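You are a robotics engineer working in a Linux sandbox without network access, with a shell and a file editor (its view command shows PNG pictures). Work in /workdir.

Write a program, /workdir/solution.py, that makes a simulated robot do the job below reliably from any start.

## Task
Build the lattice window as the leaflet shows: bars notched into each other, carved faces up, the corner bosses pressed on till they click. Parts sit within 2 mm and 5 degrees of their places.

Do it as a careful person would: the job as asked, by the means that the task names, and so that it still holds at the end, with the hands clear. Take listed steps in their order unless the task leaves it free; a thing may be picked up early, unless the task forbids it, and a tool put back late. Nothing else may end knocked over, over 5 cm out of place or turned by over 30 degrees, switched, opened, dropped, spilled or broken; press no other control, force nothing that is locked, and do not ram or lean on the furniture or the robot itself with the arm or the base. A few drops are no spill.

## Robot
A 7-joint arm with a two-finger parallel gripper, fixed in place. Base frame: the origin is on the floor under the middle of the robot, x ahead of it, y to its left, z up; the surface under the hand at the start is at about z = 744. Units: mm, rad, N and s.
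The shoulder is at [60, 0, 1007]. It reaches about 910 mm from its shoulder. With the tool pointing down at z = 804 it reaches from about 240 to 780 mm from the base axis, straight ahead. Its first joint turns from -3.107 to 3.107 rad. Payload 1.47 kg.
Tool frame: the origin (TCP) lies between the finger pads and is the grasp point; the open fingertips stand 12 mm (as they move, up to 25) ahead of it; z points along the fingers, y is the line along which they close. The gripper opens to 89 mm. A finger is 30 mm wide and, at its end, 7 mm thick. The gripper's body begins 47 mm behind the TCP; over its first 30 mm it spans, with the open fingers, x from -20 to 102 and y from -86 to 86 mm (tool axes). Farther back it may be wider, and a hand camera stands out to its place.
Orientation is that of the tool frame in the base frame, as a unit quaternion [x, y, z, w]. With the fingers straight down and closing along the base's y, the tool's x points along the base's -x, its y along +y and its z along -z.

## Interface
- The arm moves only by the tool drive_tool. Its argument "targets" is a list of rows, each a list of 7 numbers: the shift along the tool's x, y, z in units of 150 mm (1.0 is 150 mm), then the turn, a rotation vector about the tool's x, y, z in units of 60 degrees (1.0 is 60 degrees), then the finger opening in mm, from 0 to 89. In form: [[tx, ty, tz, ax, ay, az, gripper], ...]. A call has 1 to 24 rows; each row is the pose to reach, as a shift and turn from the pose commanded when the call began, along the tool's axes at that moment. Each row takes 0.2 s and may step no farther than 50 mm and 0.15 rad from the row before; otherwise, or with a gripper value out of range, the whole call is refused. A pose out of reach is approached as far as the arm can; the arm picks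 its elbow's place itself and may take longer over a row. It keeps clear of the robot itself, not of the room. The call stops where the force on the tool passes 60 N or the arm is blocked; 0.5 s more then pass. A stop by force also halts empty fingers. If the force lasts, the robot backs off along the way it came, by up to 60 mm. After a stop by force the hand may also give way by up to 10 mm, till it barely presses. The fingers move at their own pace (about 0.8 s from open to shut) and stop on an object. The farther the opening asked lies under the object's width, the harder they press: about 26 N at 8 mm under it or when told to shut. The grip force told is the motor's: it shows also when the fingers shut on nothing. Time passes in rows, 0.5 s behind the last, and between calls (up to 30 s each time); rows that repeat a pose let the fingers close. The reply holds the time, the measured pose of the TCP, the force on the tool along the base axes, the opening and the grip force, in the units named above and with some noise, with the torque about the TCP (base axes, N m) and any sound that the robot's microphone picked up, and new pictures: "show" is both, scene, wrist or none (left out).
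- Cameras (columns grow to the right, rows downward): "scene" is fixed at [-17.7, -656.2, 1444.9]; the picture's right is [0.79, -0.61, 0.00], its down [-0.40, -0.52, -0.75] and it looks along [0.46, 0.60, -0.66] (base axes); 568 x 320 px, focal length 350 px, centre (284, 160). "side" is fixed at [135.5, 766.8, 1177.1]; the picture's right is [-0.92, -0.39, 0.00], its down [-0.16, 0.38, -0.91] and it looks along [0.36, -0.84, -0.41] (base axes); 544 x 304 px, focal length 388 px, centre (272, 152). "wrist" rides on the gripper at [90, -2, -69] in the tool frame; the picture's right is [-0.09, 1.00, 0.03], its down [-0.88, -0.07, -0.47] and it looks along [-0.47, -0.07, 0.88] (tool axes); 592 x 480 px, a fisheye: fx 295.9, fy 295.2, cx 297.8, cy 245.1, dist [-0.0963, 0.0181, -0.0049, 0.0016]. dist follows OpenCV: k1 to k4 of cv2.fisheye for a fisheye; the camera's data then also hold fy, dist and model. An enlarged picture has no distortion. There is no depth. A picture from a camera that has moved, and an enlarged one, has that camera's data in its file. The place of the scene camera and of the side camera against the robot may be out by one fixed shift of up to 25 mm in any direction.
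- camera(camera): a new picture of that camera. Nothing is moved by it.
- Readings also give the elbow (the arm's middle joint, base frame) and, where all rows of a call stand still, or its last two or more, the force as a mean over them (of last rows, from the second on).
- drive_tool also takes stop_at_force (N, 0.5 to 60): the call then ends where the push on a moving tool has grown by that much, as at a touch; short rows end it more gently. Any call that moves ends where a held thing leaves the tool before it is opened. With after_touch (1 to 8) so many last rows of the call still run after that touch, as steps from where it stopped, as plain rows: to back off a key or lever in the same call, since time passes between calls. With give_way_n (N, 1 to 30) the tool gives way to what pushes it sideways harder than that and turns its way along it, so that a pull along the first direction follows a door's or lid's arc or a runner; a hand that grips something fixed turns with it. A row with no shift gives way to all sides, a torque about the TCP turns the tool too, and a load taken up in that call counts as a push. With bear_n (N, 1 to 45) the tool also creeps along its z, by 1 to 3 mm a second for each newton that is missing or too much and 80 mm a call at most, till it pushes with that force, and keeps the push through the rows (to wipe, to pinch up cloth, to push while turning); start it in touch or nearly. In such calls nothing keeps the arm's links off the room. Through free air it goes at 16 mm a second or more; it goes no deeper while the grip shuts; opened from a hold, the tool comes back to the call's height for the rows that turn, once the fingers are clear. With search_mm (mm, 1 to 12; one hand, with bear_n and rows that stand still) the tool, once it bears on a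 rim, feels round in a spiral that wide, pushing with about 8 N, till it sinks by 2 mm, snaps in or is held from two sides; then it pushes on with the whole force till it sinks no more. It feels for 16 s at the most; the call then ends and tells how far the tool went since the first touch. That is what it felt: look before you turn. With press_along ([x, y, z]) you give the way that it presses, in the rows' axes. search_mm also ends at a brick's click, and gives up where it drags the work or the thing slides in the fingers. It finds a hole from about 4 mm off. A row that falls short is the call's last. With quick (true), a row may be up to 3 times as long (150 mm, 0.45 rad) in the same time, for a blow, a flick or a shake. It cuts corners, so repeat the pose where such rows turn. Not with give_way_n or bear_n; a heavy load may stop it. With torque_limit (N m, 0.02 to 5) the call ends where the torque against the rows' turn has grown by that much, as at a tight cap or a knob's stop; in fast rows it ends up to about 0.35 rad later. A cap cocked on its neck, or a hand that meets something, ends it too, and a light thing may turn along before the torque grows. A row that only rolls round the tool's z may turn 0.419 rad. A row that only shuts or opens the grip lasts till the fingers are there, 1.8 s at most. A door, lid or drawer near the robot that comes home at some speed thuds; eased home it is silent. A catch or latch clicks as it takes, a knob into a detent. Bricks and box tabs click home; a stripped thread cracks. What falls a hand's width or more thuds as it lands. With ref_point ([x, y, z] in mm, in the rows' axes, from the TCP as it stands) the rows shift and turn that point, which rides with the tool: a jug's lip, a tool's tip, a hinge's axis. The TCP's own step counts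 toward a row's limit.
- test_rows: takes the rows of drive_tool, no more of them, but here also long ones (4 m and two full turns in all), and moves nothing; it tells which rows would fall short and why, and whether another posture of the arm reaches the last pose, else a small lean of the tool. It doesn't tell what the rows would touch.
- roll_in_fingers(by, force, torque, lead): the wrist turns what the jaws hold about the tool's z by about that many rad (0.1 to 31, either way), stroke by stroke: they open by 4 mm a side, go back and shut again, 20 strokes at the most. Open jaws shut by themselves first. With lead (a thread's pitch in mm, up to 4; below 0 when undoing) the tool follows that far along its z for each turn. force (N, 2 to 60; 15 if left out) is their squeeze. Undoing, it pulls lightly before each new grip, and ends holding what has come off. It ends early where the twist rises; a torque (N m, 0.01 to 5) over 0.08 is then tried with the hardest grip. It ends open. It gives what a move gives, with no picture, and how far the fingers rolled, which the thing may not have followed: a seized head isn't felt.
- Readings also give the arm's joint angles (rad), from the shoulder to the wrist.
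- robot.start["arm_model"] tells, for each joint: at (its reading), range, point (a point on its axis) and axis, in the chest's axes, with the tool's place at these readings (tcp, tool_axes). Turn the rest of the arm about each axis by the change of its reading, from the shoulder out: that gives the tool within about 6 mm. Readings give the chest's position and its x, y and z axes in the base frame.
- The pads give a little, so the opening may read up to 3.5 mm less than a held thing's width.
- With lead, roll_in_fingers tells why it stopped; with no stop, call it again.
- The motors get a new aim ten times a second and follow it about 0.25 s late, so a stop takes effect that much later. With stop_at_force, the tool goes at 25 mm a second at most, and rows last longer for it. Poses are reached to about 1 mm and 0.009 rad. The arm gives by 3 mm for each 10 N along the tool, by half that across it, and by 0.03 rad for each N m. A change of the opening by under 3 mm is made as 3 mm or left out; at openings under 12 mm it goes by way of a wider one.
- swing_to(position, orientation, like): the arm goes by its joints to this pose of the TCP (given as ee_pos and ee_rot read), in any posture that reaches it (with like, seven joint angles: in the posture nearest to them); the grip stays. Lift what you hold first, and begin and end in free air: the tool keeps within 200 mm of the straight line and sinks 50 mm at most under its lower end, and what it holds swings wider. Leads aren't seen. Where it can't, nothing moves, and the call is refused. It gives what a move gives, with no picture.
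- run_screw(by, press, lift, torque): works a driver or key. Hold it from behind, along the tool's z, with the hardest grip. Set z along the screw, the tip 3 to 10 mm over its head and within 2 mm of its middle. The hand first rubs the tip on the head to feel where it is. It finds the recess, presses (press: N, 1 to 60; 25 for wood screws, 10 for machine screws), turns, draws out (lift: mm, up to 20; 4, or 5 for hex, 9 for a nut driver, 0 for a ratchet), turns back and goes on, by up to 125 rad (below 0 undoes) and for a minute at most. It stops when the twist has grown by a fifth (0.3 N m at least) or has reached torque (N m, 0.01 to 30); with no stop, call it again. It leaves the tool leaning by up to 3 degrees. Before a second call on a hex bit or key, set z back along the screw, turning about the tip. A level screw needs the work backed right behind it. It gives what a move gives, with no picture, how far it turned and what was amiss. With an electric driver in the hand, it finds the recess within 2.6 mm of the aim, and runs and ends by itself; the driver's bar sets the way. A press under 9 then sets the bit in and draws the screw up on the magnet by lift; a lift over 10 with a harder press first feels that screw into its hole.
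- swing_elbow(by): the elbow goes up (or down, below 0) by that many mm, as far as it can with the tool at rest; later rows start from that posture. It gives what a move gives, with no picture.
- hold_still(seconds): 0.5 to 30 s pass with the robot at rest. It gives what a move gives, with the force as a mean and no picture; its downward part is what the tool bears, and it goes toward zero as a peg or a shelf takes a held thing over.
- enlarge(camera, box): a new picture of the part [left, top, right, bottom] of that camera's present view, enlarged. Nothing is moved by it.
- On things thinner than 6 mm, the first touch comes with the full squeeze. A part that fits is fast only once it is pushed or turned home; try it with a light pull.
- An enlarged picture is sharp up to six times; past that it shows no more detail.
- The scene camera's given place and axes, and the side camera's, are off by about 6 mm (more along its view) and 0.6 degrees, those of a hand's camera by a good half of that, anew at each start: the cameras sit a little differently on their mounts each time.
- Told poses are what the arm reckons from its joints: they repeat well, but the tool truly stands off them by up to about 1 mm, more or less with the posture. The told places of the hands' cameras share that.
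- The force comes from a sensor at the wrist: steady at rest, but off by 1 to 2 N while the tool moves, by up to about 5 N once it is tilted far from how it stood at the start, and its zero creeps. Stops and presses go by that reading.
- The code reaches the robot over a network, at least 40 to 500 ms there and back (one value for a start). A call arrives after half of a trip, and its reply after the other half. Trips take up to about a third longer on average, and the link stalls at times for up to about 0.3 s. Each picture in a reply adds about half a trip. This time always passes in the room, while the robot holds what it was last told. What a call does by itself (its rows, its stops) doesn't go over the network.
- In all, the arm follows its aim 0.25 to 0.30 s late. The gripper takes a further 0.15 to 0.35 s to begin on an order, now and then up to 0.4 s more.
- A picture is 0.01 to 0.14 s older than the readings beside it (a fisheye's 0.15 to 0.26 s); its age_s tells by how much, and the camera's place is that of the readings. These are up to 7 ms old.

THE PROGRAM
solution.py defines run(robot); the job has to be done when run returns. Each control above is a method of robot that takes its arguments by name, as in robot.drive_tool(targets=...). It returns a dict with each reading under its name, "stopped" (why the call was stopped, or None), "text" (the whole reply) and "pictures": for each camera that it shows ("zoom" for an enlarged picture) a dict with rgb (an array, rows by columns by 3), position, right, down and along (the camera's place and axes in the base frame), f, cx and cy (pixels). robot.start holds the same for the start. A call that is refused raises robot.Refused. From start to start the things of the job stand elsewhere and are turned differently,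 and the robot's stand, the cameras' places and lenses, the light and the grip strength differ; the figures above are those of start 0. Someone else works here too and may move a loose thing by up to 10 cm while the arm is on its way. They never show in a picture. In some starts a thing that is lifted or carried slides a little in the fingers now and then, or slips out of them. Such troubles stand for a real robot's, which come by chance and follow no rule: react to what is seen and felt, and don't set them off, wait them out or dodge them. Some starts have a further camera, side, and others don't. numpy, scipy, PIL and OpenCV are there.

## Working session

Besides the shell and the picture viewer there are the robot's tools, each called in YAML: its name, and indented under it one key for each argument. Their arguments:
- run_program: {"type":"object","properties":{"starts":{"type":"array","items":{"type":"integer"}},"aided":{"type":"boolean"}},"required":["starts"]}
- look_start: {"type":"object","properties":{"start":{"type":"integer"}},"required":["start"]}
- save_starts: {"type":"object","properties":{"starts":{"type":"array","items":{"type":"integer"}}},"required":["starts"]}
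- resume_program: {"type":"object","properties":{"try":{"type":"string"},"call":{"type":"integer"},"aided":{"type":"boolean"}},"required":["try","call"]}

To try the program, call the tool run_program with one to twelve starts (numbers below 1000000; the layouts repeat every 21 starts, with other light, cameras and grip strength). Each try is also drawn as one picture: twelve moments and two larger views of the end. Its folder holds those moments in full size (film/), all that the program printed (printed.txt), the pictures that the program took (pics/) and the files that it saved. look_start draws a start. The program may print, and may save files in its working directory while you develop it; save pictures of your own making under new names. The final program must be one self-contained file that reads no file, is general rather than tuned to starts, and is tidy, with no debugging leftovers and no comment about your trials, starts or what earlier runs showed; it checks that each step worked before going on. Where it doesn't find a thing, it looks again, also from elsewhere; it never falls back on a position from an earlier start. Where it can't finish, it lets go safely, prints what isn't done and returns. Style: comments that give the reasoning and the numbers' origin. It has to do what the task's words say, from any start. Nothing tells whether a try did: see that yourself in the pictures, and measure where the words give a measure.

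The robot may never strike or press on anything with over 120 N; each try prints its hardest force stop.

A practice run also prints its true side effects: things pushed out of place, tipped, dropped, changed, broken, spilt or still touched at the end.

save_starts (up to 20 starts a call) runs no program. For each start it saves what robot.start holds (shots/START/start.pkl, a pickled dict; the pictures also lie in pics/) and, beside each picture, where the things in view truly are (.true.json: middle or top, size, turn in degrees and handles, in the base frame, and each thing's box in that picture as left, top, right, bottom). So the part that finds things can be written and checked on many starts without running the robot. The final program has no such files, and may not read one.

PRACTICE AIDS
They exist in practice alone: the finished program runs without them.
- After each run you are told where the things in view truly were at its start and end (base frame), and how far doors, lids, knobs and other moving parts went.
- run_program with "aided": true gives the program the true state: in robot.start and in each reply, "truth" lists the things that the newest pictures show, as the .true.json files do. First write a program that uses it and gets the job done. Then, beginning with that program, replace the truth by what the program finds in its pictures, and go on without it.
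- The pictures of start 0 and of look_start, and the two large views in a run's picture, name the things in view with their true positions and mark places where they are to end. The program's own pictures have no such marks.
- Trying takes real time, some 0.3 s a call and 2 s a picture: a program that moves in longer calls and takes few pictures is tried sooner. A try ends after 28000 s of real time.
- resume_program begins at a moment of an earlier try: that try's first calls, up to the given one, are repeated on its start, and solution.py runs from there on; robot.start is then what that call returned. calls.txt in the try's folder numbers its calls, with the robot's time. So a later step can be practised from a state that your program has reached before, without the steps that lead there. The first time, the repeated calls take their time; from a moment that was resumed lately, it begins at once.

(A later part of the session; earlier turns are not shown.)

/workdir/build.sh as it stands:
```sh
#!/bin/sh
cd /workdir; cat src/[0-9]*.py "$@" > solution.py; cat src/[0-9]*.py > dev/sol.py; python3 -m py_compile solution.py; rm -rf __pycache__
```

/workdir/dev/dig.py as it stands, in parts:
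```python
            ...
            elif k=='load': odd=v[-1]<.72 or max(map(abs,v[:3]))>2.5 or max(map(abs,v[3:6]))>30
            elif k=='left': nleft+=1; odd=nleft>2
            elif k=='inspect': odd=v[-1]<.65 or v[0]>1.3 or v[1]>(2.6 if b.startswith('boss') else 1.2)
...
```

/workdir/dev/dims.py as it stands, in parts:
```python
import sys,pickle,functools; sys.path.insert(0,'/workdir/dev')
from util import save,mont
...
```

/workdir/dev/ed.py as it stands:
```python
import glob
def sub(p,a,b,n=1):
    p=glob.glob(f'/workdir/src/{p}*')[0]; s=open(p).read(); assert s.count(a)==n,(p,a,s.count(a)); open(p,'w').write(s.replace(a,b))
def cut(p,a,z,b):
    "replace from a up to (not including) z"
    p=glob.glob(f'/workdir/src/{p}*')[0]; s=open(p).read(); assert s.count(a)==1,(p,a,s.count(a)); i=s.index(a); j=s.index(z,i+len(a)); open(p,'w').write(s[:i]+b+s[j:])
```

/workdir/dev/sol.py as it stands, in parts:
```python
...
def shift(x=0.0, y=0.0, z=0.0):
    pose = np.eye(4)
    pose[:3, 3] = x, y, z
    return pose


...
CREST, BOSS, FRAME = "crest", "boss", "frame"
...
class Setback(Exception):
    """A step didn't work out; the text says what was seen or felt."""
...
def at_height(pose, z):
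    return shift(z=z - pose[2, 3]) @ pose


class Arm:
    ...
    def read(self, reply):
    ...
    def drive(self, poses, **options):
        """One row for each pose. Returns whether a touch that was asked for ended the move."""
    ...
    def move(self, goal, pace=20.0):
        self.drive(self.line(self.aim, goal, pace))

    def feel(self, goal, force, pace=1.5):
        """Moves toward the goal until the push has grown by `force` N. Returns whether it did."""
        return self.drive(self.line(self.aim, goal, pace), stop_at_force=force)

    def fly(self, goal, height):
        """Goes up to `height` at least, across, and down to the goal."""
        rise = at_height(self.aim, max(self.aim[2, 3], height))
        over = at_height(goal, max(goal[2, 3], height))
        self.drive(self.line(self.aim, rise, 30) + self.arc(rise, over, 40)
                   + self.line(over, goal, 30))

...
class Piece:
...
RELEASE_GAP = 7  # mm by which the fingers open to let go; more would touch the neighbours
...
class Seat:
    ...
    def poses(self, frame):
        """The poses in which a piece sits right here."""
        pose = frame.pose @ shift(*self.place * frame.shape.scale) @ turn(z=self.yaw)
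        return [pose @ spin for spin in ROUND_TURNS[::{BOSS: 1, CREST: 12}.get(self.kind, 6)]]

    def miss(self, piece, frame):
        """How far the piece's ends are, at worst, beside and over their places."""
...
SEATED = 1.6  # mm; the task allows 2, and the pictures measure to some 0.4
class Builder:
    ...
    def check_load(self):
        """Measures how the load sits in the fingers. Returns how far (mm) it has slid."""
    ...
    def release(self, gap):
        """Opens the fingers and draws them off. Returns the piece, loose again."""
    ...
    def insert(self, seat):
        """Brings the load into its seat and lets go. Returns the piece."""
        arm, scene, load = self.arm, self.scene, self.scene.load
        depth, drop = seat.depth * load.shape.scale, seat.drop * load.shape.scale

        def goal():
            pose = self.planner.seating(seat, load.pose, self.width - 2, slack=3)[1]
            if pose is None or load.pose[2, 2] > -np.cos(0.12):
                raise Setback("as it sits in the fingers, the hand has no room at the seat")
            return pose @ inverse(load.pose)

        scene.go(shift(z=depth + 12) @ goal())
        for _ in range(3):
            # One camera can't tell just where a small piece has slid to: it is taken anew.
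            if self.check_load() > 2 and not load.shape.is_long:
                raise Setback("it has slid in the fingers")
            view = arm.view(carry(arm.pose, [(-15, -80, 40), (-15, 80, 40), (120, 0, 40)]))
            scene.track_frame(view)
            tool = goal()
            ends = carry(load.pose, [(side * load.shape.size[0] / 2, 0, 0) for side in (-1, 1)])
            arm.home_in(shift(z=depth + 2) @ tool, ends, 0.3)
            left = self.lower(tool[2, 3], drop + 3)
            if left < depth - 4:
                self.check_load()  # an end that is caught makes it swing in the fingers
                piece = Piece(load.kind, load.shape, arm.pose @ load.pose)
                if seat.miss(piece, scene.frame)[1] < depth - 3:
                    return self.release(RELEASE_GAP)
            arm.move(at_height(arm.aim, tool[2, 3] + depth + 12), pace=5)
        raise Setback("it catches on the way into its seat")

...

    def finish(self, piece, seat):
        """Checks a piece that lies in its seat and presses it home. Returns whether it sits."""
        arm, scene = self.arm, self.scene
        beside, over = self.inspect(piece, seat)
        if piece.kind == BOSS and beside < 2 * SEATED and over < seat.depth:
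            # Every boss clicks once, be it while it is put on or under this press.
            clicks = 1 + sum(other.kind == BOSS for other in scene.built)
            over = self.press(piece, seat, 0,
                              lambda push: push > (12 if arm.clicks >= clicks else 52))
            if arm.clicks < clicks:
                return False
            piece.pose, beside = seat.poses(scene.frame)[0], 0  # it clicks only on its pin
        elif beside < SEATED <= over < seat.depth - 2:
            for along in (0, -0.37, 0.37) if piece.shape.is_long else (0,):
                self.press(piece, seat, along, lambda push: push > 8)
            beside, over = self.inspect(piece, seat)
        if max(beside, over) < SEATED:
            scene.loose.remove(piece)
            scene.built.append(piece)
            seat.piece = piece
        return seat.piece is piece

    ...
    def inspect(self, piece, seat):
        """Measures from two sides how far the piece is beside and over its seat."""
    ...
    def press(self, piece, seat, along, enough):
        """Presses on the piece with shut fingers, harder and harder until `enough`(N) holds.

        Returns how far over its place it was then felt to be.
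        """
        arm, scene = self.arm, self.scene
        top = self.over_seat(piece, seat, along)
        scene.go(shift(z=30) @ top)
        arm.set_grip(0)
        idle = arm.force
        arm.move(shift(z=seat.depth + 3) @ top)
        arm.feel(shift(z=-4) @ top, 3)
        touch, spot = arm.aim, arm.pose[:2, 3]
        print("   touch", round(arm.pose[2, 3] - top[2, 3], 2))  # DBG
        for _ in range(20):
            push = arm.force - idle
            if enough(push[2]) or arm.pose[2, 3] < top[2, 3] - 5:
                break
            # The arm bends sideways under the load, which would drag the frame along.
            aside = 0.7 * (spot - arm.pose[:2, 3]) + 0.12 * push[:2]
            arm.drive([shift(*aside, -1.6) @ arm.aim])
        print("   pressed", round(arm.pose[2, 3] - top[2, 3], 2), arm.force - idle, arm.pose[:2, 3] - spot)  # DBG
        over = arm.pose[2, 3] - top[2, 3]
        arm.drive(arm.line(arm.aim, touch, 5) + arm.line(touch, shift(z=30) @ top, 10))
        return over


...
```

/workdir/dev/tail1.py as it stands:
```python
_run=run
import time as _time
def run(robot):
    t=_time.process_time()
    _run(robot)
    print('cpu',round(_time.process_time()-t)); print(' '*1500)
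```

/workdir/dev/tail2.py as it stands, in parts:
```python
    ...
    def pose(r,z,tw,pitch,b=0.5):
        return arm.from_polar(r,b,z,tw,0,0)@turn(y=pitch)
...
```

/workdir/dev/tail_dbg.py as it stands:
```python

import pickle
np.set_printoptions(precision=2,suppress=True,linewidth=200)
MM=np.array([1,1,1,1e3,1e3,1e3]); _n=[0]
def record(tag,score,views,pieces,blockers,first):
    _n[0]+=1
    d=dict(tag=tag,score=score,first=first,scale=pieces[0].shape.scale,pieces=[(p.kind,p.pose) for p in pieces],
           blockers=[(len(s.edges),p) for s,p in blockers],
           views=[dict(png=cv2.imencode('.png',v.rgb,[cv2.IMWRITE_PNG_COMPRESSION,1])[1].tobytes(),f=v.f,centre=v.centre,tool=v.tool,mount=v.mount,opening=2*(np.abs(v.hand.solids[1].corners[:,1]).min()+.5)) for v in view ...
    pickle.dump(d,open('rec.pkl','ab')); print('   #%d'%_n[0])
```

```bash
cd /workdir && python3 dev/dig.py 17 5 all | grep -n "cross moulding" | cut -c1-2500 | tail -5; sed -n 272,292p src/60_scene.py
```

```text
2:frame [538 -18.59 735] 0.8276750373874296 | cal [-1.25 1.2 -1.62] 0.91 | cal [5.94 0.74 2.69] 0.95 | cal [11.02 10.44 3.52] 0.92 | cal [12.79 0.74 7.03] 0.91 | cal [-1.45 -3.04 5.68] 0.86 | cal [-3.06 7.94 -1.44] 0.92 | cal [1.31 13.92 5.47] 0.89 | cal [-8.31 8.84 6.55] 0.9 | calibrated [544 -20.66 748] -1.499 0.9303 | touch 0.11 [0. -0.2 0.3] | straighten [1.42 0.31 -2.53 1.96 0.21 1.3 -0.17] | -> [-0.96 -0.25 -0.04 1.97 -0.01 1.28 0.01] | spot cross moulding [504 -263] 0.78 -> cross moulding [506 -263 754] [0.17 0.95] | spot side moulding [443 -263] 0.71 -> side moulding [444 -262 754] [0.97 0.26] | spot pale bar [533 -308] 0.72 -> dark bar [544 -326 755] [0.2 0.1] | spot pale bar [428 -260] 0.69 -> dark bar [445 -276 755] [0.24 0.12] | spot pale bar [491 -282] 0.69 -> dark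 bar [500 -254 755] [0.19 0.08] | spot pale bar [523 -311] 0.67 -> pale bar [534 -306 755] [0.15 0.13] | spot side moulding [545 -314] 0.64 -> side moulding [547 -313 754] [0.96 0.17] | spot pale bar [528 -309] 0.63 -> pale bar [531 -304 755] [0.09 0.07] | spot pale bar [423 -262] 0.52 -> pale bar [438 -278 755] [0.1 0.09] | spot pale bar [484 -258] 0.51 -> pale bar [489 -267 755] [0.15 0.09] | spot pale bar [389 -340] 0.5 -> pale bar [388 -337 755] [0.09 0.07] | spot pale bar [394 -415] 0.49 -> pale bar [389 -400 755] [0.1 0.05] | spot cross moulding [532 -316] 0.46 -> cross moulding [543 -323 754] [0.18 0.2] | spot crest [380 -542] 0.42 -> crest [381 -544 755] [0.07] | spot boss [390 -522] 0.56 -> boss [392 -521 755] [0.28] | spot boss [549 -401] 0.54 -> boss [551 -397 755] [0.31] | spot boss [413 -189] 0.51 -> boss [415 -184 755] [0.21] | spot boss [464 -347] 0.48 -> boss [466 -341 755] [0.22] | spot boss [533 -233] 0.48 -> boss [535 -232 755] [0.27] | spot boss [441 -149] 0.43 -> boss [447 -144 755] [0.2] | spot pale bar [377 -155] 0.53 -> pale bar [381 -192 755] [0.13 0.08] | spot pale bar [382 -154] 0.46 -> pale bar [373 -151 755] [0.09 0.08] | spot boss [654 -213] 0.82 -> boss [658 -212 755] [0.94] | spot pale bar [567 -300] 0.43 -> pale bar [559 -304 755] [0.14 0.13] | spot pale bar [387 -155] 0.43 -> pale bar [382 -196 755] [0.16 0.1] | spot pale bar [377 -13.13] 0.42 -> pale bar [368 2.3 755] [0.15 0.07] | spot pale bar [406 -402] 0.42 -> pale bar [399 -389 755] [0.12 0.05] | spot boss [736 -184] 0.76 -> boss [740 -182 755] [0.7] | spot boss [368 -93.03] 0.39 -> boss [365 -97.13 755] [0.21] | spot pale bar [455 205] 0.65 -> pale bar [457 204 755] [0.53 0.88] | spot pale bar
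11:pale bar [498 257 755] seat bite 5.6 cost 0.60 twist 1.0 t 642 :: confirm pale bar [498 257 755] [0.18 0.59 0. 0.8] 0.97 #68 | confirm pale bar [498 257 755] [-36.3 -2.24 -0. 31.24] 0.06 #69 | pale bar: it is no longer where it lay | frame [0.3 0.32 0.17 -0.5] 0.76 #70 | frame [0.32 0.32 0.16 -0.56] 0.76 #71 | confirm cross moulding [563 247 754] [0.16 0.02 0. 0.05] 0.98 #72 #73 | rough pale bar [458 338 755] [0. 0. 1.] 0.56 -> [461 370 756] [0.01 -0.02 1.] 0.66 | rough pale bar [466 341 755] [0. 0. 1.] 0.53 -> [468 344 763] [-0.26 -0.16 0.95] 0.23 | rough pale bar [467 338 768] [0. 0. 1.] 0.5 -> [468 344 765] [-0.27 -0.16 0.95] 0.23 | rough pale bar [470 343 782] [0. 0. 1.] 0.49 -> [464 340 771] [-0.26 0.4 0.88] 0.23 | rough pale bar [461 340 768] [0. 0. 1.] 0.46 -> [459 339 755] [-0. -0.02 1.] 0.86 | rough pale bar [463 341 756] [0. 1. 0.] 0.44 -> [463 343 757] [-0.2 0.97 0.16] 0.31 | rough pale bar [464 338 770] [0. 1. 0.] 0.43 -> [460 342 747] [-0.1 0.97 -0.23] 0.39 | rough pale bar [466 344 784] [0. 1. 0.] 0.43 -> [464 340 777] [-0.23 0.97 -0.01] 0.33 | rough pale bar [368 190 782] [0. 0. 1.] 0.35 -> [372 175 782] [0.17 -0.21 0.96] 0.06 | rough pale bar [362 182 768] [0. 0. 1.] 0.33 -> [361 140 755] [0.28 -0.09 0.95] 0.1 | rough pale bar [460 337 768] [0. 0. -1.] 0.33 -> [457 343 734] [-0.03 0.02 -1.] 0.46 | rough pale bar [470 326 755] [0. 0. 1.] 0.33 -> [466 367 752] [-0.46 0.1 0.88] 0.12 | rough pale bar [359 272 784] [0. 1. 0.] 0.32 -> [359 304 797] [-0. 1. 0.01] 0.16 | rough pale bar [458 341 755] [0. 0. -1.] 0.32 -> [457 342 735] [0.06 0.02 -1.] 0.43 | second pale bar [459 340 755] up [-0.01 -0. 1.] low -0.0 0.86 0.77 #74 | second pale bar [459 340 755] up [-0.02 -0. 1.] low -0.0 0.66 0.7 #75 | second pale bar [458 344 746] up [0. -0.09 -1.] low -10.1 0.46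 0.36 #76 | second pale bar [458 341 746] up [0. -0.09 -1.] low -9.9 0.43 0.32 #77 | second pale bar [461 343 753] up [-0.06 0.97 -0.24] low -6.2 0.39 0.32 #78
16:cross moulding [506 -263 754] seat bite 8.8 cost 0.52 twist -1.0 t 901 :: confirm cross moulding [506 -263 754] [0.43 -0.21 -0. -0.26] 1.0 #115 | confirm cross moulding [506 -263 754] [0.22 0.24 0.01 0.31] 0.99 #116 | grip 22.4 22.3 [-0.2 -0.6 -0.2] [0.41 -0.16 -0.09 -1.56 1.19 0.05] | load [0.16 0.18 0.5 -0.76 -0.6 0.04] 0.96 #117 | load [-0.44 0.04 0.36 -0.12 5.09 0.13] 0.91 #118 | frame [0.27 0.01 -0.08 -0.46] 0.97 #119 | home 7 0.73 | left 4.5 [-0.2 -1.3 -1.2] | left 0.6 [0. -0.9 -0.7] | load [0.1 0.02 -0.01 -0.07 -5.17 0.59] 0.96 #120 | frame [-0.29 0.6 -0.04 1.76] 0.82 #121 | frame [-0.19 0.16 0.15 0.19] 0.77 #122 | inspect [0.51 0.71] [-0.06 0.38 0.35] 0.96 #123
17:cross moulding [563 247 754] seat along -45 bite 8.8 cost 0.69 twist 1.2 t 955 :: confirm cross moulding [563 247 754] [0.14 0.47 -0. 0.43] 1.0 #124 | confirm cross moulding [562 247 754] [0.41 0.37 0. -0.18] 0.96 #125 | grip 22.4 22.3 [-0.4 -0.6 0.] [0.1 -0.16 -0.14 -0.23 -1.56 2.96] | load [-0.4 -0.08 0.25 0.21 2.43 2.5] 0.95 #126 | load [0.13 -0.02 0.26 0.12 -2.95 -0.08] 0.96 #127 | frame [0.57 -0.29 -0.45 0.63] 0.78 #128 | home 7 0.45 | left 5.0 [-0.6 -0.5 0.4] | left 2.3 [-0.4 -0.8 0.5] | load [0.26 -0.11 1.64 0.46 -30.13 -1.91] 0.93 #129 | frame [-0.12 0.25 -0.18 -0.75] 0.78 #130 | frame [-0.07 0.25 0.29 -0.4] 0.79 #131 | inspect [0.83 7.72] [0.52 0.57 4.02] 0.96 #132 | touch 3.75 | pressed 3.45 [-1.9 1.3 8.5] [0.3 0.2] | touch 7.34 | pressed 7.24 [-2.8 0.2 9.3] [0.1 -0.1] | touch 7.55 | pressed 7.65 [-1.4 0.2 8.3] [0.2 -0.3] | frame [0.49 -0.22 -0.18 -0.08] 0.88 #133 | frame [-0.57 0.07 0.18 -0.12] 0.81 #134 | inspect [0.86 7.55] [0.76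 0.14 3.83] 0.96 #135 | cross moulding: it doesn't sit in its place | frame [0.75 0.4 0.5 -0.47] 0.67 #136 | frame [1.62 -22.21 -0.13 -0.81] 0.21 #137 | confirm boss [658 -212 755] [-0.33 -1.4 -0. -3.82] 0.98 #138 | confirm boss [702 32.86 755] [-0.14 -0.19 0. -0.] 1.0 #139 | confirm cross moulding [632 -15. 780] [0.46 0.39 -0.17 0.3] 0.93 #140 #141 | elbow [0.54 0.56 -0.66] [0.41 0.52 -0.5] [241, 70.0, 1232] [239, 50.1, 1239] [0.02 -0.3 -0.8] None | frame [-0.5 -0.51 -0.44 0.7] 0.83 #142 | frame [-0.1 0.32 -0.03 -0.29] 0.83 #143 | inspect [0.84 7.] [0.73 0.2 3.54] 0.97 #144 | touch 3.52 | pressed 3.42 [-3.1 -0.1 8.4] [0.2 0.] | touch 7.51 | pressed 7.41 [-2.6 -0.8 8.9] [0.2 -0.1] | touch 7.62 | pressed 7.42 [-2.2 0.5 8.6] [0.3 0.] | frame [0.06 0.15 -0.21 0.36] 0.86 #145 | frame [0.1 -0.12 0.11 -0.09] 0.81 #146 | inspect [0.94 7.89] [0.79 0.3 3.98] 0.96 #147
18:cross moulding [632 -15 780] seat along -45 bite 8.8 cost 0.76 twist -1.6 t 1139 :: confirm cross moulding [632 -15.28 780] [0.01 0.38 -0.18 0.25] 1.0 #148 | confirm cross moulding [633 -15.27 780] [-0.33 -0.52 -0.01 0.28] 0.96 #149 | grip 22.4 22.3 [-0.5 -0.1 0.7] [0.8 -0.06 0.44 0.63 -1.18 -0.8] | load [-0.27 -0.22 -0.21 0.99 6.1 -0.98] 0.93 #150 | load [0.03 0. 0.05 0.02 -0.05 0.09] 0.94 #151 | frame [0.17 -0.3 -0.22 0.78] 0.8 #152 | home 0 0.25 | left 6.5 [-0.4 -0.5 -0.4] | left 0.9 [-0.7 -0.7 0.2] | load [0.18 -0.01 0.26 0.05 -2.78 0.74] 0.93 #153 | frame [-0.21 0.46 0.37 -0.25] 0.82 #154 | frame [-0.08 0. -0.13 -0.85] 0.83 #155 | inspect [0.2 0.79] [0.07 -0.15 0.57] 0.95 #156
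        view = arm.view(around(place, 200))
        for piece in list(self.loose):
            if (np.linalg.norm(piece.middle - place) < 200
                    and sample(view.free(), view.project(piece.skin)[None]).mean() > 0.9):
                self.confirm(piece)
        record("search", 0, [view], self.others(), [], shift(*place))  # DBG
        guesses = self.rough_guesses(view, place)
        if not guesses:
            return
        # A second look from another side tells heights, and which face is up.
        self.look_down_on(guesses[0][0].middle, twist - np.copysign(2.0, twist), 230)
        fits = []
        for guess, first in guesses:
            second = arm.view(around(guess.corners, 15))
            pose, _ = free_fit(guess.shape, guess.pose, [second, first], first.eye,
                               self.blockers(guess))
            piece = self.settle(Piece(guess.kind, guess.shape, pose), [second, first])
            print("  second", piece.kind, piece.middle, "up", pose[2, :3], "low", round(piece.corners[:, 2].min() - self.bench_z, 1), round(guess.score, 2), round(piece.score, 2))  # DBG
            record("second", piece.score, [second, first], [piece], self.blockers(piece), guess.pose)  # DBG
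            if piece.corners[:, 2].min() > self.bench_z - 2.5:
                fits.append(piece)
```

```bash
cd /workdir && cat > dev/lefts.py <<'E'
import glob,re,sys,collections
D=collections.defaultdict(list)
for r in sys.argv[1:]:
  for d in sorted(glob.glob(f'/workdir/runs/{int(r):03d}_start*')):
    t=open(d+'/printed.txt').read()
    for b in t.split('\nPICK ')[1:]:
        kind=b.split(' [')[0]
        if ' seat ' not in b.split('\n')[0]: continue
        l=re.findall(r'left (-?[\d.]+)',b); i=re.findall(r'inspect \[\s*([\d.]+)\s+([\d.]+)',b); h=re.findall(r'home (\d+) ([\d.]+)',b)
        if l: D[kind].append('/'.join(l)+('(%.1f,%.1f)'%tuple(map(float,i[0])) if i else ''))
for k,v in D.items(): print(k,' '.join(v))
E
python3 dev/lefts.py 15 17
```

```text
dark bar 14.3/-0.6(0.5,0.5) 14.1/-0.5(0.5,0.2) 14.0/-0.5(0.4,0.8) 0.1(0.6,0.7) -0.3(0.3,0.6) -0.1(0.4,0.4) 0.2(0.3,0.3) 0.8(0.6,0.5) 0.4(0.5,0.2) 14.2/0.4(0.6,0.2) 0.7(0.3,0.3) 0.7(0.5,0.3) 0.4(0.5,0.3) 13.9/0.2(0.3,0.3) 0.1(0.4,0.8) 0.3(0.5,0.5) -0.1(0.6,0.1) 0.4(0.2,0.7) -0.6(0.6,0.3) 15.7/0.7(0.6,0.4) 15.2/10.8/-0.7(0.6,0.2) 17.7/0.6(0.6,0.4) 0.8(0.3,0.3) 14.6/0.3(0.5,0.3) 14.1/-0.2(0.2,0.2) 13.8/0.4(0.2,0.3) 14.3/-0.0(0.5,0.2) 15.1/13.5/0.2(0.6,0.2) 0.4(0.4,0.2) 1.3(0.6,0.2)
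pale bar 5.6(0.5,0.4) 6.1(0.4,0.4) 14.4/6.1(0.3,0.3) 6.3(0.2,0.5) 7.1(0.3,0.3) 6.9(0.2,0.1) 7.1(0.5,0.4) 6.7(0.5,0.2) 6.5(0.4,0.5) 5.8(0.3,0.3) 5.7(0.3,0.3) 5.1(0.3,0.2) 15.0/6.9(0.1,0.4) 7.0(0.4,0.4) 6.5(0.3,0.3) 6.8(0.4,0.2) 15.1/6.7(0.5,0.3) 6.7(0.7,0.1) 7.5(0.3,0.6) 7.2(0.5,0.6) 6.7(0.5,0.2) 14.8/6.2(0.6,0.2) 6.4(0.4,0.3) 13.7/6.4(0.4,0.3) 14.2/6.1(0.5,0.4) 5.8(0.3,0.2) 7.0(0.1,0.3) 6.1(0.2,0.3)
crest 0.8(0.8,0.7) -0.2(0.7,0.5) -0.1(0.9,0.4) 0.1(0.7,0.6) 0.7(0.5,0.4) -0.2(0.9,0.3) 0.0(1.1,0.2)
side moulding -0.4(0.8,0.3) -0.0(0.7,0.1) 0.5(1.1,0.1) 0.2(1.0,0.1) 0.1(0.7,0.6) 0.2(0.5,0.1) 0.2(0.3,0.2) -0.1(1.0,0.2) -0.1(0.8,0.2) 0.1(0.6,0.3) 0.3(0.6,0.6) 0.3(1.0,0.4) 0.2(0.5,0.2) -0.1(0.8,0.2)
cross moulding -0.0(0.9,0.8) -0.1(0.6,0.1) 13.0/9.5/0.7(0.9,0.6) 0.5(0.8,0.7) 6.6/0.2(0.2,0.4) 0.5(0.7,1.0) 5.7/0.0(0.7,0.0) 0.2(0.8,0.4) -0.0(0.2,0.5) 6.0/-0.4(0.5,0.2) 4.5/0.6(0.5,0.7) 5.0/2.3(0.8,7.7) 6.5/0.9(0.2,0.8) 0.4(0.9,0.3) 0.3(0.6,0.6)
boss 2.2/2.2/2.2/2.0(0.3,2.0) 2.1/2.0/2.0/1.9(0.4,2.3) 2.4/2.4/2.1/2.1(0.2,2.1) 2.1/2.3/2.3/2.3(0.4,2.4) 2.1/0.7(0.1,1.6) 2.3/2.3/1.2(0.1,1.4) 1.7/1.7/1.7/1.7(0.4,2.8) 0.4(0.1,1.5) 1.8/1.8/1.7/1.7(0.4,2.4) 1.8/1.8/1.8/1.6(0.4,2.2) 2.1/2.1/2.0/2.0(0.4,2.6) 1.9/1.9/1.9/1.7(0.3,2.3) 0.7(0.2,1.0) 0.2(0.1,1.6) 0.6(0.1,1.7) 0.6(0.0,1.5) 2.6(0.4,2.2) 2.3(0.2,2.6) 2.1(0.3,2.5) 2.3(0.3,2.7) 1.3(0.4,2.5) 1.4(0.4,2.1) 5.6/1.4(0.4,2.2) 6.6/1.4(0.3,2.4) 1.8(0.3,2.1) 1.6(0.3,2.2) 2.0(0.5,2.6) 4.9/1.7(0.3,2.2)
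```

```bash
cd /workdir && cat > /tmp/e.py <<'E'
import sys; sys.path.insert(0,'/workdir/dev')
from ed import *
cut('70','''            left = self.lower(tool[2, 3], drop + 3)''','''    def finish(self''','''            if self.lower(seat, tool[2, 3]) < depth - 3:
                return self.release(RELEASE_GAP)
            arm.move(at_height(arm.aim, tool[2, 3] + depth + 12), pace=5)
        raise Setback("it catches on the way into its seat")

    def lower(self, seat, floor):
        """Feels down toward the tool height `floor`. Returns how far over its seat the load stays."""
        arm, scene, load = self.arm, self.scene, self.scene.load
        clicks, enough = arm.clicks, seat.drop * load.shape.scale + 3
        # The widest rub is the seat's play and the aim's error together.
        for force, radius in ((3, 0.7), (5, 1.2), (6, 1.7), (8, 0)):
            arm.feel(at_height(arm.aim, floor - 2), force)
            over = arm.pose[2, 3] - floor
            print("   left", round(over, 1), arm.force)  # DBG
            if over < enough or not radius:
                self.check_load()  # an end that is caught makes it swing in the fingers
                over = seat.miss(Piece(load.kind, load.shape, arm.pose @ load.pose), scene.frame)[1]
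                print("   over", round(over, 1))  # DBG
            if over < enough or arm.clicks > clicks or not radius:
                return over
            arm.rub(at_height(arm.aim, arm.pose[2, 3] - 1.2), radius)  # that much give is 4 N

''')
sub('70','''        depth, drop = seat.depth * load.shape.scale, seat.drop * load.shape.scale
''','''        depth = seat.depth * load.shape.scale
''')
sub('40','''    def fly(self, goal''','''    def rub(self, middle, radius):
        """Circles level round a pose, so that what bears on a rim finds its way in."""
        self.drive([shift(radius * np.cos(angle), radius * np.sin(angle)) @ middle
                    for angle in np.linspace(0, 3 * np.pi, 16)] + [middle])

    def fly(self, goal''')
cut('70','''        elif beside < SEATED <= over < seat.depth - 2:''','''        if max(beside, over) < SEATED:''','''        for _ in range(2):
            if piece.kind != BOSS and beside < SEATED <= over < seat.depth - 2:
                slope = piece.pose[2, 0] * (piece.pose[:3, 0] @ seat.poses(scene.frame)[0][:3, 0])
                self.press(piece, seat, np.clip(20 * slope, -0.37, 0.37), lambda push: push > 8)
                beside, over = self.inspect(piece, seat)
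''')
sub('70','''        print("   pressed"''','''        if piece.kind != BOSS:  # a shoulder that rests on its neighbour's edge has to slip past it
            arm.rub(arm.aim, 1.5)
        print("   pressed"''')
E
python3 /tmp/e.py && sed -i "s/elif k=='left'/elif k=='over': odd=v[0]>(10 if b.startswith('pale') else 3 if b.startswith('boss') else 2.2)\n            elif k=='left'/" dev/dig.py && ./build.sh dev/tail_dbg.py dev/tail1.py
```

```text
(no output)
```

run_program:
  starts: [6,7,10,11,12,14]

```text
start 6: the program ran to its end; ended at 1113 s after 795 calls; force stops 0; side effects: none; picture: runs/018_start6/film.png
truly, at the start (base frame, mm): dark lattice bar middle [271.0, 336.0, 739.0], turned 98.0 degrees; pale lattice bar middle [373.0, -299.0, 739.0], turned -83.0 degrees; dark lattice bar middle [381.0, 306.0, 739.0], turned -99.0 degrees; pale lattice bar middle [436.0, 297.0, 739.0], turned -79.0 degrees; dark lattice bar middle [615.0, 431.0, 739.0], turned 92.0 degrees; pale lattice bar middle [541.0, 341.0, 739.0], turned -89.0 degrees; dark lattice bar middle [472.0, 387.0, 739.0], turned -91.0 degrees; pale lattice bar middle [647.0, 206.0, 739.0], turned -102.0 degrees; side moulding middle [339.0, 364.0, 737.0], turned 90.0 degrees; cross moulding middle [449.0, -287.0, 737.0], turned -96.0 degrees; side moulding middle [517.0, -334.0, 737.0], turned 105.0 degrees; cross moulding middle [558.0, -272.0, 737.0], turned -75.0 degrees; peacock crest middle [652.0, -200.0, 738.0], turned 153.0 degrees; corner boss middle [676.0, -131.0, 738.0], turned 64.0 degrees; corner boss middle [532.0, -134.0, 738.0], turned -166.0 degrees; corner boss middle [637.0, 52.0, 738.0], turned -69.0 degrees
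truly, at the end (base frame, mm): dark lattice bar middle [437.0, 42.0, 746.0], turned 95.0 degrees; pale lattice bar middle [457.0, -2.0, 746.0], turned 5.0 degrees; dark lattice bar middle [407.0, 40.0, 746.0], turned -85.0 degrees; pale lattice bar middle [452.0, 59.0, 746.0], turned -175.0 degrees; dark lattice bar middle [468.0, 46.0, 746.0], turned 95.0 degrees; pale lattice bar middle [455.0, 28.0, 746.0], turned -175.0 degrees; dark lattice bar middle [499.0, 48.0, 746.0], turned -85.0 degrees; pale lattice bar middle [449.0, 90.0, 746.0], turned -175.0 degrees; side moulding middle [445.0, 129.0, 760.0], turned 5.0 degrees; cross moulding middle [368.0, 36.0, 760.0], turned 95.0 degrees; side moulding middle [460.0, -41.0, 760.0], turned -175.0 degrees; cross moulding middle [538.0, 51.0, 760.0], turned 95.0 degrees; peacock crest middle [580.0, 55.0, 761.0], turned -85.0 degrees; corner boss middle [530.0, 136.0, 773.0], turned 10.0 degrees; corner boss middle [376.0, -49.0, 773.0], turned -40.0 degrees; corner boss middle [545.0, -33.0, 773.0], turned -33.0 degrees

   touch 1.99
   heard snap [ 0.8 -0.1  3.1]
   pressed 0.59 [-4.1 -1.8 13.9] [ 0.1 -0.2]
PICK boss [ 656.87 -320.72  738.04] att 0 seat along 0 pitch 0.00 roll 0.00 spare 12 bite 5.9 cost 0.47 twist -0.0 t 1055.5
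  confirm boss [ 656.87 -320.72  738.04] [-0.28  0.25  0.    0.09] 0.86
   #160
  confirm boss [ 656.6  -320.46  738.04] [-0.25 -0.48 -0.    5.45] 0.89
   #161
  grip 20.9 21.0 [ 0.7 -0.6 -0.9] [-0.19  0.17  0.01 -0.5  -1.9   1.99]
  load [-0.16  0.32  0.   -0.05 -0.04 -0.  ] 0.92
   #162
  load [-0.01  0.13 -0.   -0.01 -0.03  0.01] 0.87
   #163
   frame [-0.67 -0.68  0.03 -1.42] 0.87
   #164
   home 3 0.23
   left 1.8 [ 0.5 -0.6 -0.3]
  load [ 0.01 -0.07  0.   -0.03 -0.01  0.01] 0.93
   #165
   over 1.8
   frame [ 0.13 -0.05  0.14 -0.12] 0.93
   #166
   frame [-0.23  0.36  0.01 -0.21] 0.9
   #167
  inspect [0.34 2.53] [0.18 0.28 2.53] 0.91
   #168
   touch 1.81
   heard snap [-0.8  0.4  4.1]
   pressed 0.41 [-3.  -2.3 12.5] [-0.2 -0.1]
The lattice window is built.
cpu 180

start 7: the program ran to its end; ended at 1118 s after 772 calls; force stops 0; side effects: none; picture: runs/018_start7/film.png
truly, at the start (base frame, mm): dark lattice bar middle [368.0, 40.0, 757.0], turned -83.0 degrees; pale lattice bar middle [419.0, 262.0, 757.0], turned -96.0 degrees; dark lattice bar middle [585.0, 282.0, 757.0], turned -79.0 degrees; pale lattice bar middle [390.0, 302.0, 757.0], turned -96.0 degrees; dark lattice bar middle [498.0, 260.0, 757.0], turned 96.0 degrees; pale lattice bar middle [523.0, 361.0, 757.0], turned 102.0 degrees; dark lattice bar middle [613.0, 311.0, 757.0], turned -77.0 degrees; pale lattice bar middle [782.0, 355.0, 757.0], turned 16.0 degrees; side moulding middle [427.0, -293.0, 755.0], turned 102.0 degrees; cross moulding middle [490.0, -326.0, 755.0], turned -84.0 degrees; side moulding middle [540.0, -252.0, 755.0], turned -79.0 degrees; cross moulding middle [603.0, -266.0, 755.0], turned -74.0 degrees; peacock crest middle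 [639.0, -171.0, 756.0], turned 21.0 degrees; corner boss middle [738.0, 76.0, 756.0], turned -114.0 degrees; corner boss middle [678.0, -231.0, 756.0], turned -56.0 degrees; corner boss middle [654.0, -292.0, 756.0], turned 90.0 degrees
truly, at the end (base frame, mm): dark lattice bar middle [475.0, 7.0, 765.0], turned 96.0 degrees; pale lattice bar middle [520.0, 62.0, 765.0], turned -174.0 degrees; dark lattice bar middle [575.0, 17.0, 765.0], turned -84.0 degrees; pale lattice bar middle [523.0, 28.0, 765.0], turned -174.0 degrees; dark lattice bar middle [508.0, 10.0, 765.0], turned 96.0 degrees; pale lattice bar middle [527.0, -5.0, 765.0], turned 6.0 degrees; dark lattice bar middle [542.0, 13.0, 765.0], turned -84.0 degrees; pale lattice bar middle [530.0, -38.0, 765.0], turned 6.0 degrees; side moulding middle [514.0, 104.0, 780.0], turned -174.0 degrees; cross moulding middle [432.0, 3.0, 780.0], turned -84.0 degrees; side moulding middle [535.0, -80.0, 780.0], turned 6.0 degrees; cross moulding middle [617.0, 22.0, 780.0], turned -84.0 degrees; peacock crest middle [662.0, 26.0, 781.0], turned -84.0 degrees; corner boss middle [607.0, 113.0, 795.0], turned -77.0 degrees; corner boss middle [442.0, -89.0, 795.0], turned 71.0 degrees; corner boss middle [423.0, 94.0, 795.0], turned 36.0 degrees
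 1.28] [-0.02 -0.04  1.28] 0.87
   #144
   touch 0.6
   pressed 0.5 [-3.4  1.1 12.7] [0. 0.]
PICK boss [ 654.06 -291.85  756.58] att 0 seat along 0 pitch 0.00 roll 0.00 spare 12 bite 6.4 cost 0.47 twist -0.1 t 1058.9
  confirm boss [ 654.06 -291.85  756.58] [ 0.05 -0.3   0.   -0.03] 0.92
   #145
  confirm boss [ 654.11 -292.14  756.58] [-0.33  0.41  0.    3.21] 0.95
   #146
  grip 22.8 22.9 [ 0.4 -0.2 -0.3] [ 0.09 -0.08  0.19  1.92 -0.54 -2.85]
  load [-0.29  0.31  0.    0.03  0.02  0.02] 0.88
   #147
  load [-0.11  0.05  0.    0.04  0.07  0.01] 0.84
   #148
   frame [ 0.5   0.08 -0.11  0.09] 0.8
   #149
   home 1 0.3
   heard snap [ 0.2  0.4 -2. ]
   left 1.0 [ 0.2  0.4 -2. ]
  load [ 0.01 -0.02  0.    0.03  0.04  0.01] 0.93
   #150
   over 1.0
   frame [ 0.12 -0.16  0.25  0.94] 0.83
   #151
   frame [-0.1   0.04 -0.21  0.06] 0.88
   #152
  inspect [0.04 1.5 ] [ 0.02 -0.04  1.5 ] 0.84
   #153
   touch 0.76
   pressed 0.66 [-5.1 -0.5 13.3] [0. 0.]
The lattice window is built.
cpu 195

start 10: the program ran to its end; ended at 2444 s after 913 calls; force stops 0; side effects: none; picture: runs/018_start10/film.png
truly, at the start (base frame, mm): dark lattice bar middle [367.0, 164.0, 754.0], turned -98.0 degrees; pale lattice bar middle [344.0, -373.0, 754.0], turned 87.0 degrees; dark lattice bar middle [808.0, 120.0, 754.0], turned -180.0 degrees; pale lattice bar middle [508.0, 188.0, 754.0], turned -99.0 degrees; dark lattice bar middle [551.0, 191.0, 754.0], turned -98.0 degrees; pale lattice bar middle [589.0, 141.0, 754.0], turned -90.0 degrees; dark lattice bar middle [625.0, 206.0, 754.0], turned -81.0 degrees; pale lattice bar middle [462.0, 196.0, 754.0], turned 77.0 degrees; side moulding middle [459.0, -517.0, 752.0], turned 78.0 degrees; cross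 moulding middle [398.0, -424.0, 752.0], turned -94.0 degrees; side moulding middle [425.0, 245.0, 752.0], turned -105.0 degrees; cross moulding middle [531.0, -405.0, 752.0], turned -93.0 degrees; peacock crest middle [615.0, -338.0, 753.0], turned 138.0 degrees; corner boss middle [576.0, -375.0, 754.0], turned -151.0 degrees; corner boss middle [644.0, -427.0, 754.0], turned 138.0 degrees; corner boss middle [680.0, -139.0, 754.0], turned -155.0 degrees
truly, at the end (base frame, mm): dark lattice bar middle [366.0, -147.0, 763.0], turned 94.0 degrees; pale lattice bar middle [344.0, -373.0, 754.0], turned 87.0 degrees; dark lattice bar middle [399.0, -145.0, 763.0], turned -86.0 degrees; pale lattice bar middle [417.0, -160.0, 763.0], turned -176.0 degrees; dark lattice bar middle [467.0, -140.0, 763.0], turned 94.0 degrees; pale lattice bar middle [413.0, -93.0, 763.0], turned -176.0 degrees; dark lattice bar middle [433.0, -142.0, 763.0], turned -86.0 degrees; pale lattice bar middle [415.0, -127.0, 763.0], turned 4.0 degrees; side moulding middle [458.0, -517.0, 752.0], turned 78.0 degrees; cross moulding middle [398.0, -424.0, 752.0], turned -94.0 degrees; side moulding middle [425.0, 245.0, 752.0], turned -105.0 degrees; cross moulding middle [531.0, -405.0, 752.0], turned -93.0 degrees; peacock crest middle [607.0, -343.0, 753.0], turned 121.0 degrees; corner boss middle [576.0, -375.0, 754.0], turned -151.0 degrees; corner boss middle [626.0, -157.0, 754.0], turned -151.0 degrees; leaflet middle [515.0, -414.0, 794.0], turned -69.0 degrees
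0.45 -> [ 302.29 -373.28  753.34] [-0.15  0.99  0.05] 0.25
  rough cross moulding [ 272.2  -613.31  758.87] [0. 1. 0.] 0.45 -> [ 275.03 -594.38  760.85] [ 0.    1.   -0.06] 0.27
  rough cross moulding [ 284.2  -490.31  780.87] [0. 0. 1.] 0.36 -> [ 283.55 -482.33  777.49] [0.   0.06 1.  ] 0.12
  rough cross moulding [ 278.2  -487.31  766.87] [0. 0. 1.] 0.34 -> [ 275.33 -478.74  756.44] [0.18 0.06 0.98] 0.12
  rough cross moulding [ 269.2  -536.81  752.87] [0. 0. 1.] 0.33 -> [ 262.98 -548.66  741.03] [0.13 0.27 0.95] 0.12
  rough cross moulding [ 258.7  -550.31  766.87] [ 0.  0. -1.] 0.3 -> [ 255.08 -524.21  758.7 ] [-0.01 -0.17 -0.99] 0.32
  rough cross moulding [ 282.7  -451.31  752.87] [ 0.  0. -1.] 0.3 -> [ 277.67 -412.42  738.42] [ 0.08  0.11 -0.99] 0.27
  second cross moulding [ 294.07 -399.74  770.52] up [-0.19  0.98 -0.08] low -8.7 0.42 0.27
   #214
Stopped: a pale bar wouldn't go in
Not in place: 1 x pale bar, 1 x crest, 2 x side moulding, 2 x cross moulding, 4 x boss
cpu 1171

start 11: the program ran to its end; ended at 1440 s after 906 calls; force stops 0; side effects: none; picture: runs/018_start11/film.png
truly, at the start (base frame, mm): dark lattice bar middle [350.0, 67.0, 752.0], turned -89.0 degrees; pale lattice bar middle [409.0, 230.0, 752.0], turned 87.0 degrees; dark lattice bar middle [726.0, 312.0, 752.0], turned 84.0 degrees; pale lattice bar middle [494.0, 252.0, 752.0], turned -88.0 degrees; dark lattice bar middle [524.0, 287.0, 752.0], turned -89.0 degrees; pale lattice bar middle [597.0, 277.0, 752.0], turned -93.0 degrees; dark lattice bar middle [632.0, 290.0, 752.0], turned -95.0 degrees; pale lattice bar middle [685.0, 225.0, 752.0], turned -92.0 degrees; side moulding middle [377.0, -399.0, 750.0], turned 98.0 degrees; cross moulding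 middle [436.0, -288.0, 750.0], turned -100.0 degrees; side moulding middle [497.0, -286.0, 750.0], turned -89.0 degrees; cross moulding middle [624.0, -309.0, 750.0], turned -60.0 degrees; peacock crest middle [729.0, -341.0, 751.0], turned 145.0 degrees; corner boss middle [489.0, -450.0, 751.0], turned 76.0 degrees; corner boss middle [737.0, -123.0, 751.0], turned 44.0 degrees; corner boss middle [588.0, -434.0, 751.0], turned -41.0 degrees
truly, at the end (base frame, mm): dark lattice bar middle [451.0, -18.0, 760.0], turned -90.0 degrees; pale lattice bar middle [502.0, 32.0, 760.0], turned 0.0 degrees; dark lattice bar middle [485.0, -18.0, 760.0], turned -90.0 degrees; pale lattice bar middle [502.0, -1.0, 760.0], turned -180.0 degrees; dark lattice bar middle [518.0, -17.0, 760.0], turned -90.0 degrees; pale lattice bar middle [502.0, -68.0, 760.0], turned 180.0 degrees; dark lattice bar middle [551.0, -18.0, 760.0], turned 90.0 degrees; pale lattice bar middle [501.0, -34.0, 760.0], turned 180.0 degrees; side moulding middle [502.0, 74.0, 775.0], turned -180.0 degrees; cross moulding middle [410.0, -18.0, 775.0], turned -90.0 degrees; side moulding middle [502.0, -110.0, 775.0], turned 0.0 degrees; cross moulding middle [593.0, -18.0, 775.0], turned -90.0 degrees; peacock crest middle [638.0, -17.0, 776.0], turned -90.0 degrees; corner boss middle [410.0, -109.0, 789.0], turned 137.0 degrees; corner boss middle [410.0, 73.0, 789.0], turned -18.0 degrees; corner boss middle [593.0, -110.0, 789.0], turned 77.0 degrees
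 -123.19  751.41] [ 0.4   0.31  0.   -0.01] 1.0
   #171
   #172
PICK boss [ 737.51 -122.87  751.41] att 0 seat along 5 pitch 0.00 roll 0.00 spare 12 bite 6.3 cost 3.66 twist -0.3 t 1368.7
  confirm boss [ 737.51 -122.87  751.41] [ 0.1  -0.3  -0.   -0.12] 1.0
   #173
  confirm boss [ 737.62 -123.17  751.41] [-0.69  0.05  0.    0.19] 0.95
   #174
  grip 22.1 22.7 [-2.1  0.9  1.6] [ 0.18 -0.45 -0.52  3.86  7.34  3.33]
  load [-0.35 -0.45  0.    0.06  0.1  -0.  ] 0.97
   #175
  load [-0.05  0.08  0.    0.05  0.1   0.  ] 0.92
   #176
   frame [ 0.37  0.18  0.13 -0.01] 0.89
   #177
   home 3 0.29
   left 5.0 [-0.3  0.4 -0.5]
   heard snap [ 0.1  0.3 -2.4]
   left 0.1 [ 0.1  0.3 -2.4]
  load [-0.05  0.04  0.    0.04  0.08  0.  ] 0.77
   #178
   over 0.0
   frame [ 0.99  0.5  -0.29  2.65] 0.89
   #179
   frame [ 0.06 -0.14 -0.1   0.26] 0.93
   #180
  inspect [0.1  1.53] [0.09 0.04 1.53] 0.86
   #181
   touch 0.83
   pressed 0.73 [-3.9 -0.6 13.1] [0.3 0.1]
The lattice window is built.
cpu 222

start 12: the program ran to its end; ended at 1096 s after 811 calls; force stops 0; side effects: none; picture: runs/018_start12/film.png
truly, at the start (base frame, mm): dark lattice bar middle [561.0, 254.0, 745.0], turned 83.0 degrees; pale lattice bar middle [386.0, 218.0, 745.0], turned 101.0 degrees; dark lattice bar middle [522.0, 196.0, 745.0], turned 85.0 degrees; pale lattice bar middle [480.0, 233.0, 745.0], turned 88.0 degrees; dark lattice bar middle [438.0, 265.0, 745.0], turned -102.0 degrees; pale lattice bar middle [601.0, 250.0, 745.0], turned -89.0 degrees; dark lattice bar middle [653.0, 243.0, 745.0], turned -84.0 degrees; pale lattice bar middle [504.0, -297.0, 745.0], turned 89.0 degrees; side moulding middle [417.0, -318.0, 743.0], turned -99.0 degrees; cross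 moulding middle [469.0, -320.0, 743.0], turned -93.0 degrees; side moulding middle [777.0, 245.0, 743.0], turned 22.0 degrees; cross moulding middle [598.0, -409.0, 743.0], turned 105.0 degrees; peacock crest middle [714.0, -423.0, 744.0], turned -85.0 degrees; corner boss middle [699.0, -184.0, 745.0], turned -106.0 degrees; corner boss middle [584.0, -213.0, 745.0], turned -96.0 degrees; corner boss middle [674.0, -316.0, 745.0], turned 71.0 degrees
truly, at the end (base frame, mm): dark lattice bar middle [548.0, -37.0, 753.0], turned -80.0 degrees; pale lattice bar middle [530.0, -25.0, 753.0], turned 11.0 degrees; dark lattice bar middle [577.0, -31.0, 753.0], turned -79.0 degrees; pale lattice bar middle [525.0, 5.0, 753.0], turned 10.0 degrees; dark lattice bar middle [488.0, -48.0, 753.0], turned 101.0 degrees; pale lattice bar middle [536.0, -54.0, 753.0], turned -170.0 degrees; dark lattice bar middle [518.0, -42.0, 753.0], turned 101.0 degrees; pale lattice bar middle [542.0, -84.0, 753.0], turned -170.0 degrees; side moulding middle [548.0, -121.0, 766.0], turned 11.0 degrees; cross moulding middle [451.0, -54.0, 766.0], turned -80.0 degrees; side moulding middle [518.0, 42.0, 766.0], turned 10.0 degrees; cross moulding middle [615.0, -25.0, 766.0], turned 101.0 degrees; peacock crest middle [655.0, -17.0, 767.0], turned -80.0 degrees; corner boss middle [467.0, -136.0, 779.0], turned 54.0 degrees; corner boss middle [629.0, -106.0, 779.0], turned 34.0 degrees; corner boss middle [436.0, 27.0, 779.0], turned 22.0 degrees
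67
   touch 1.81
   heard snap [-0.5 -0.9  4.6]
   pressed 0.61 [-4.1  0.2 13.6] [0.1 0. ]
PICK boss [ 674.   -316.87  744.97] att 0 seat along 0 pitch 0.00 roll 0.00 spare 12 bite 5.7 cost 0.45 twist -0.0 t 1042.0
  confirm boss [ 674.   -316.87  744.97] [ 0.14  0.09 -0.    0.  ] 0.92
   #168
  confirm boss [ 674.14 -316.78  744.97] [-0.26  0.28 -0.    1.6 ] 0.93
   #169
  grip 20.5 20.5 [ 0.7 -0.6  0.7] [-0.51 -0.51  0.05 -1.4   2.5  -0.02]
  load [-0.02 -0.1  -0.    0.02  0.   -0.02] 0.91
   #170
  load [-0.08  0.07 -0.    0.    0.02 -0.  ] 0.95
   #171
   frame [ 0.06  0.16  0.45 -0.39] 0.88
   #172
   home 4 0.37
   heard snap [ 0.1 -0.4 -0.9]
   left 0.2 [ 0.1 -0.4 -0.9]
  load [ 0.06 -0.02  0.    0.03  0.05 -0.02] 0.95
   #173
   over 0.2
   frame [ 0.27  0.   -0.25  0.94] 0.87
   #174
   frame [-0.11  0.14  0.06  0.1 ] 0.96
   #175
  inspect [0.24 0.91] [-0.24 -0.03  0.91] 0.78
   #176
   touch 0.34
   pressed 0.14 [-3.5  0.7 12.9] [0. 0.]
The lattice window is built.
cpu 214

start 14: the program ran to its end; ended at 1275 s after 808 calls; force stops 0; side effects: none; picture: runs/018_start14/film.png
truly, at the start (base frame, mm): dark lattice bar middle [309.0, 196.0, 744.0], turned -95.0 degrees; pale lattice bar middle [363.0, -370.0, 744.0], turned 95.0 degrees; dark lattice bar middle [548.0, 148.0, 744.0], turned 0.0 degrees; pale lattice bar middle [537.0, 264.0, 744.0], turned 87.0 degrees; dark lattice bar middle [460.0, 283.0, 744.0], turned 98.0 degrees; pale lattice bar middle [406.0, 228.0, 744.0], turned -103.0 degrees; dark lattice bar middle [366.0, 273.0, 744.0], turned -92.0 degrees; pale lattice bar middle [718.0, 345.0, 744.0], turned -105.0 degrees; side moulding middle [403.0, -302.0, 742.0], turned -79.0 degrees; cross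 moulding middle [618.0, 327.0, 742.0], turned -105.0 degrees; side moulding middle [464.0, -395.0, 742.0], turned -81.0 degrees; cross moulding middle [536.0, -441.0, 742.0], turned -90.0 degrees; peacock crest middle [630.0, -271.0, 743.0], turned 35.0 degrees; corner boss middle [656.0, -355.0, 744.0], turned 172.0 degrees; corner boss middle [513.0, -248.0, 744.0], turned -119.0 degrees; corner boss middle [695.0, -33.0, 744.0], turned -179.0 degrees
truly, at the end (base frame, mm): dark lattice bar middle [403.0, -19.0, 753.0], turned 89.0 degrees; pale lattice bar middle [454.0, -71.0, 753.0], turned 180.0 degrees; dark lattice bar middle [438.0, -19.0, 753.0], turned -91.0 degrees; pale lattice bar middle [455.0, -2.0, 753.0], turned -1.0 degrees; dark lattice bar middle [472.0, -20.0, 753.0], turned 89.0 degrees; pale lattice bar middle [455.0, 32.0, 753.0], turned 179.0 degrees; dark lattice bar middle [506.0, -20.0, 753.0], turned 89.0 degrees; pale lattice bar middle [454.0, -37.0, 753.0], turned 179.0 degrees; side moulding middle [454.0, -114.0, 768.0], turned -1.0 degrees; cross moulding middle [549.0, -21.0, 768.0], turned 90.0 degrees; side moulding middle [456.0, 75.0, 768.0], turned -1.0 degrees; cross moulding middle [361.0, -18.0, 768.0], turned -91.0 degrees; peacock crest middle [596.0, -22.0, 769.0], turned -90.0 degrees; corner boss middle [360.0, -113.0, 783.0], turned -68.0 degrees; corner boss middle [548.0, -115.0, 783.0], turned 0.0 degrees; corner boss middle [550.0, 73.0, 783.0], turned -29.0 degrees
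 1.46] [-0.05  0.02  1.46] 0.89
   #157
   touch 0.93
   pressed 0.73 [-3.4  2.  13.6] [0. 0.]
PICK boss [ 583.04 -455.9   743.72] att 0 seat along 0 pitch 0.00 roll 0.00 spare 12 bite 6.5 cost 0.48 twist 0.2 t 1210.1
  confirm boss [ 583.04 -455.9   743.72] [ 0.39 -0.53 -0.    0.16] 0.83
   #158
  confirm boss [ 583.43 -456.43  743.72] [ 0.23  0.22 -0.   -0.33] 0.75
   #159
  grip 23.2 23.3 [-0.7 -0.8 -0.4] [ 0.17  0.23 -0.07 -3.38  2.99  2.08]
  load [ 0.44 -0.72  0.   -0.02 -0.07 -0.  ] 0.96
   #160
  load [-0.08 -0.02 -0.   -0.04 -0.04 -0.  ] 0.94
   #161
   frame [-0.1  -0.29  0.13 -0.49] 0.9
   #162
   home 4 0.42
   heard snap [-0.5 -1.5 -3.6]
   left 1.0 [-0.5 -1.5 -3.6]
  load [ 0.07 -0.   -0.   -0.01 -0.07  0.  ] 0.93
   #163
   over 1.0
   frame [-0.21 -0.07  0.03 -0.15] 0.93
   #164
   frame [ 0.04 -0.23  0.   -0.17] 0.9
   #165
  inspect [0.07 1.54] [0.06 0.04 1.54] 0.89
   #166
   touch 0.66
   pressed 0.56 [-4.7 -0.2 12.9] [0.1 0. ]
The lattice window is built.
cpu 254
```

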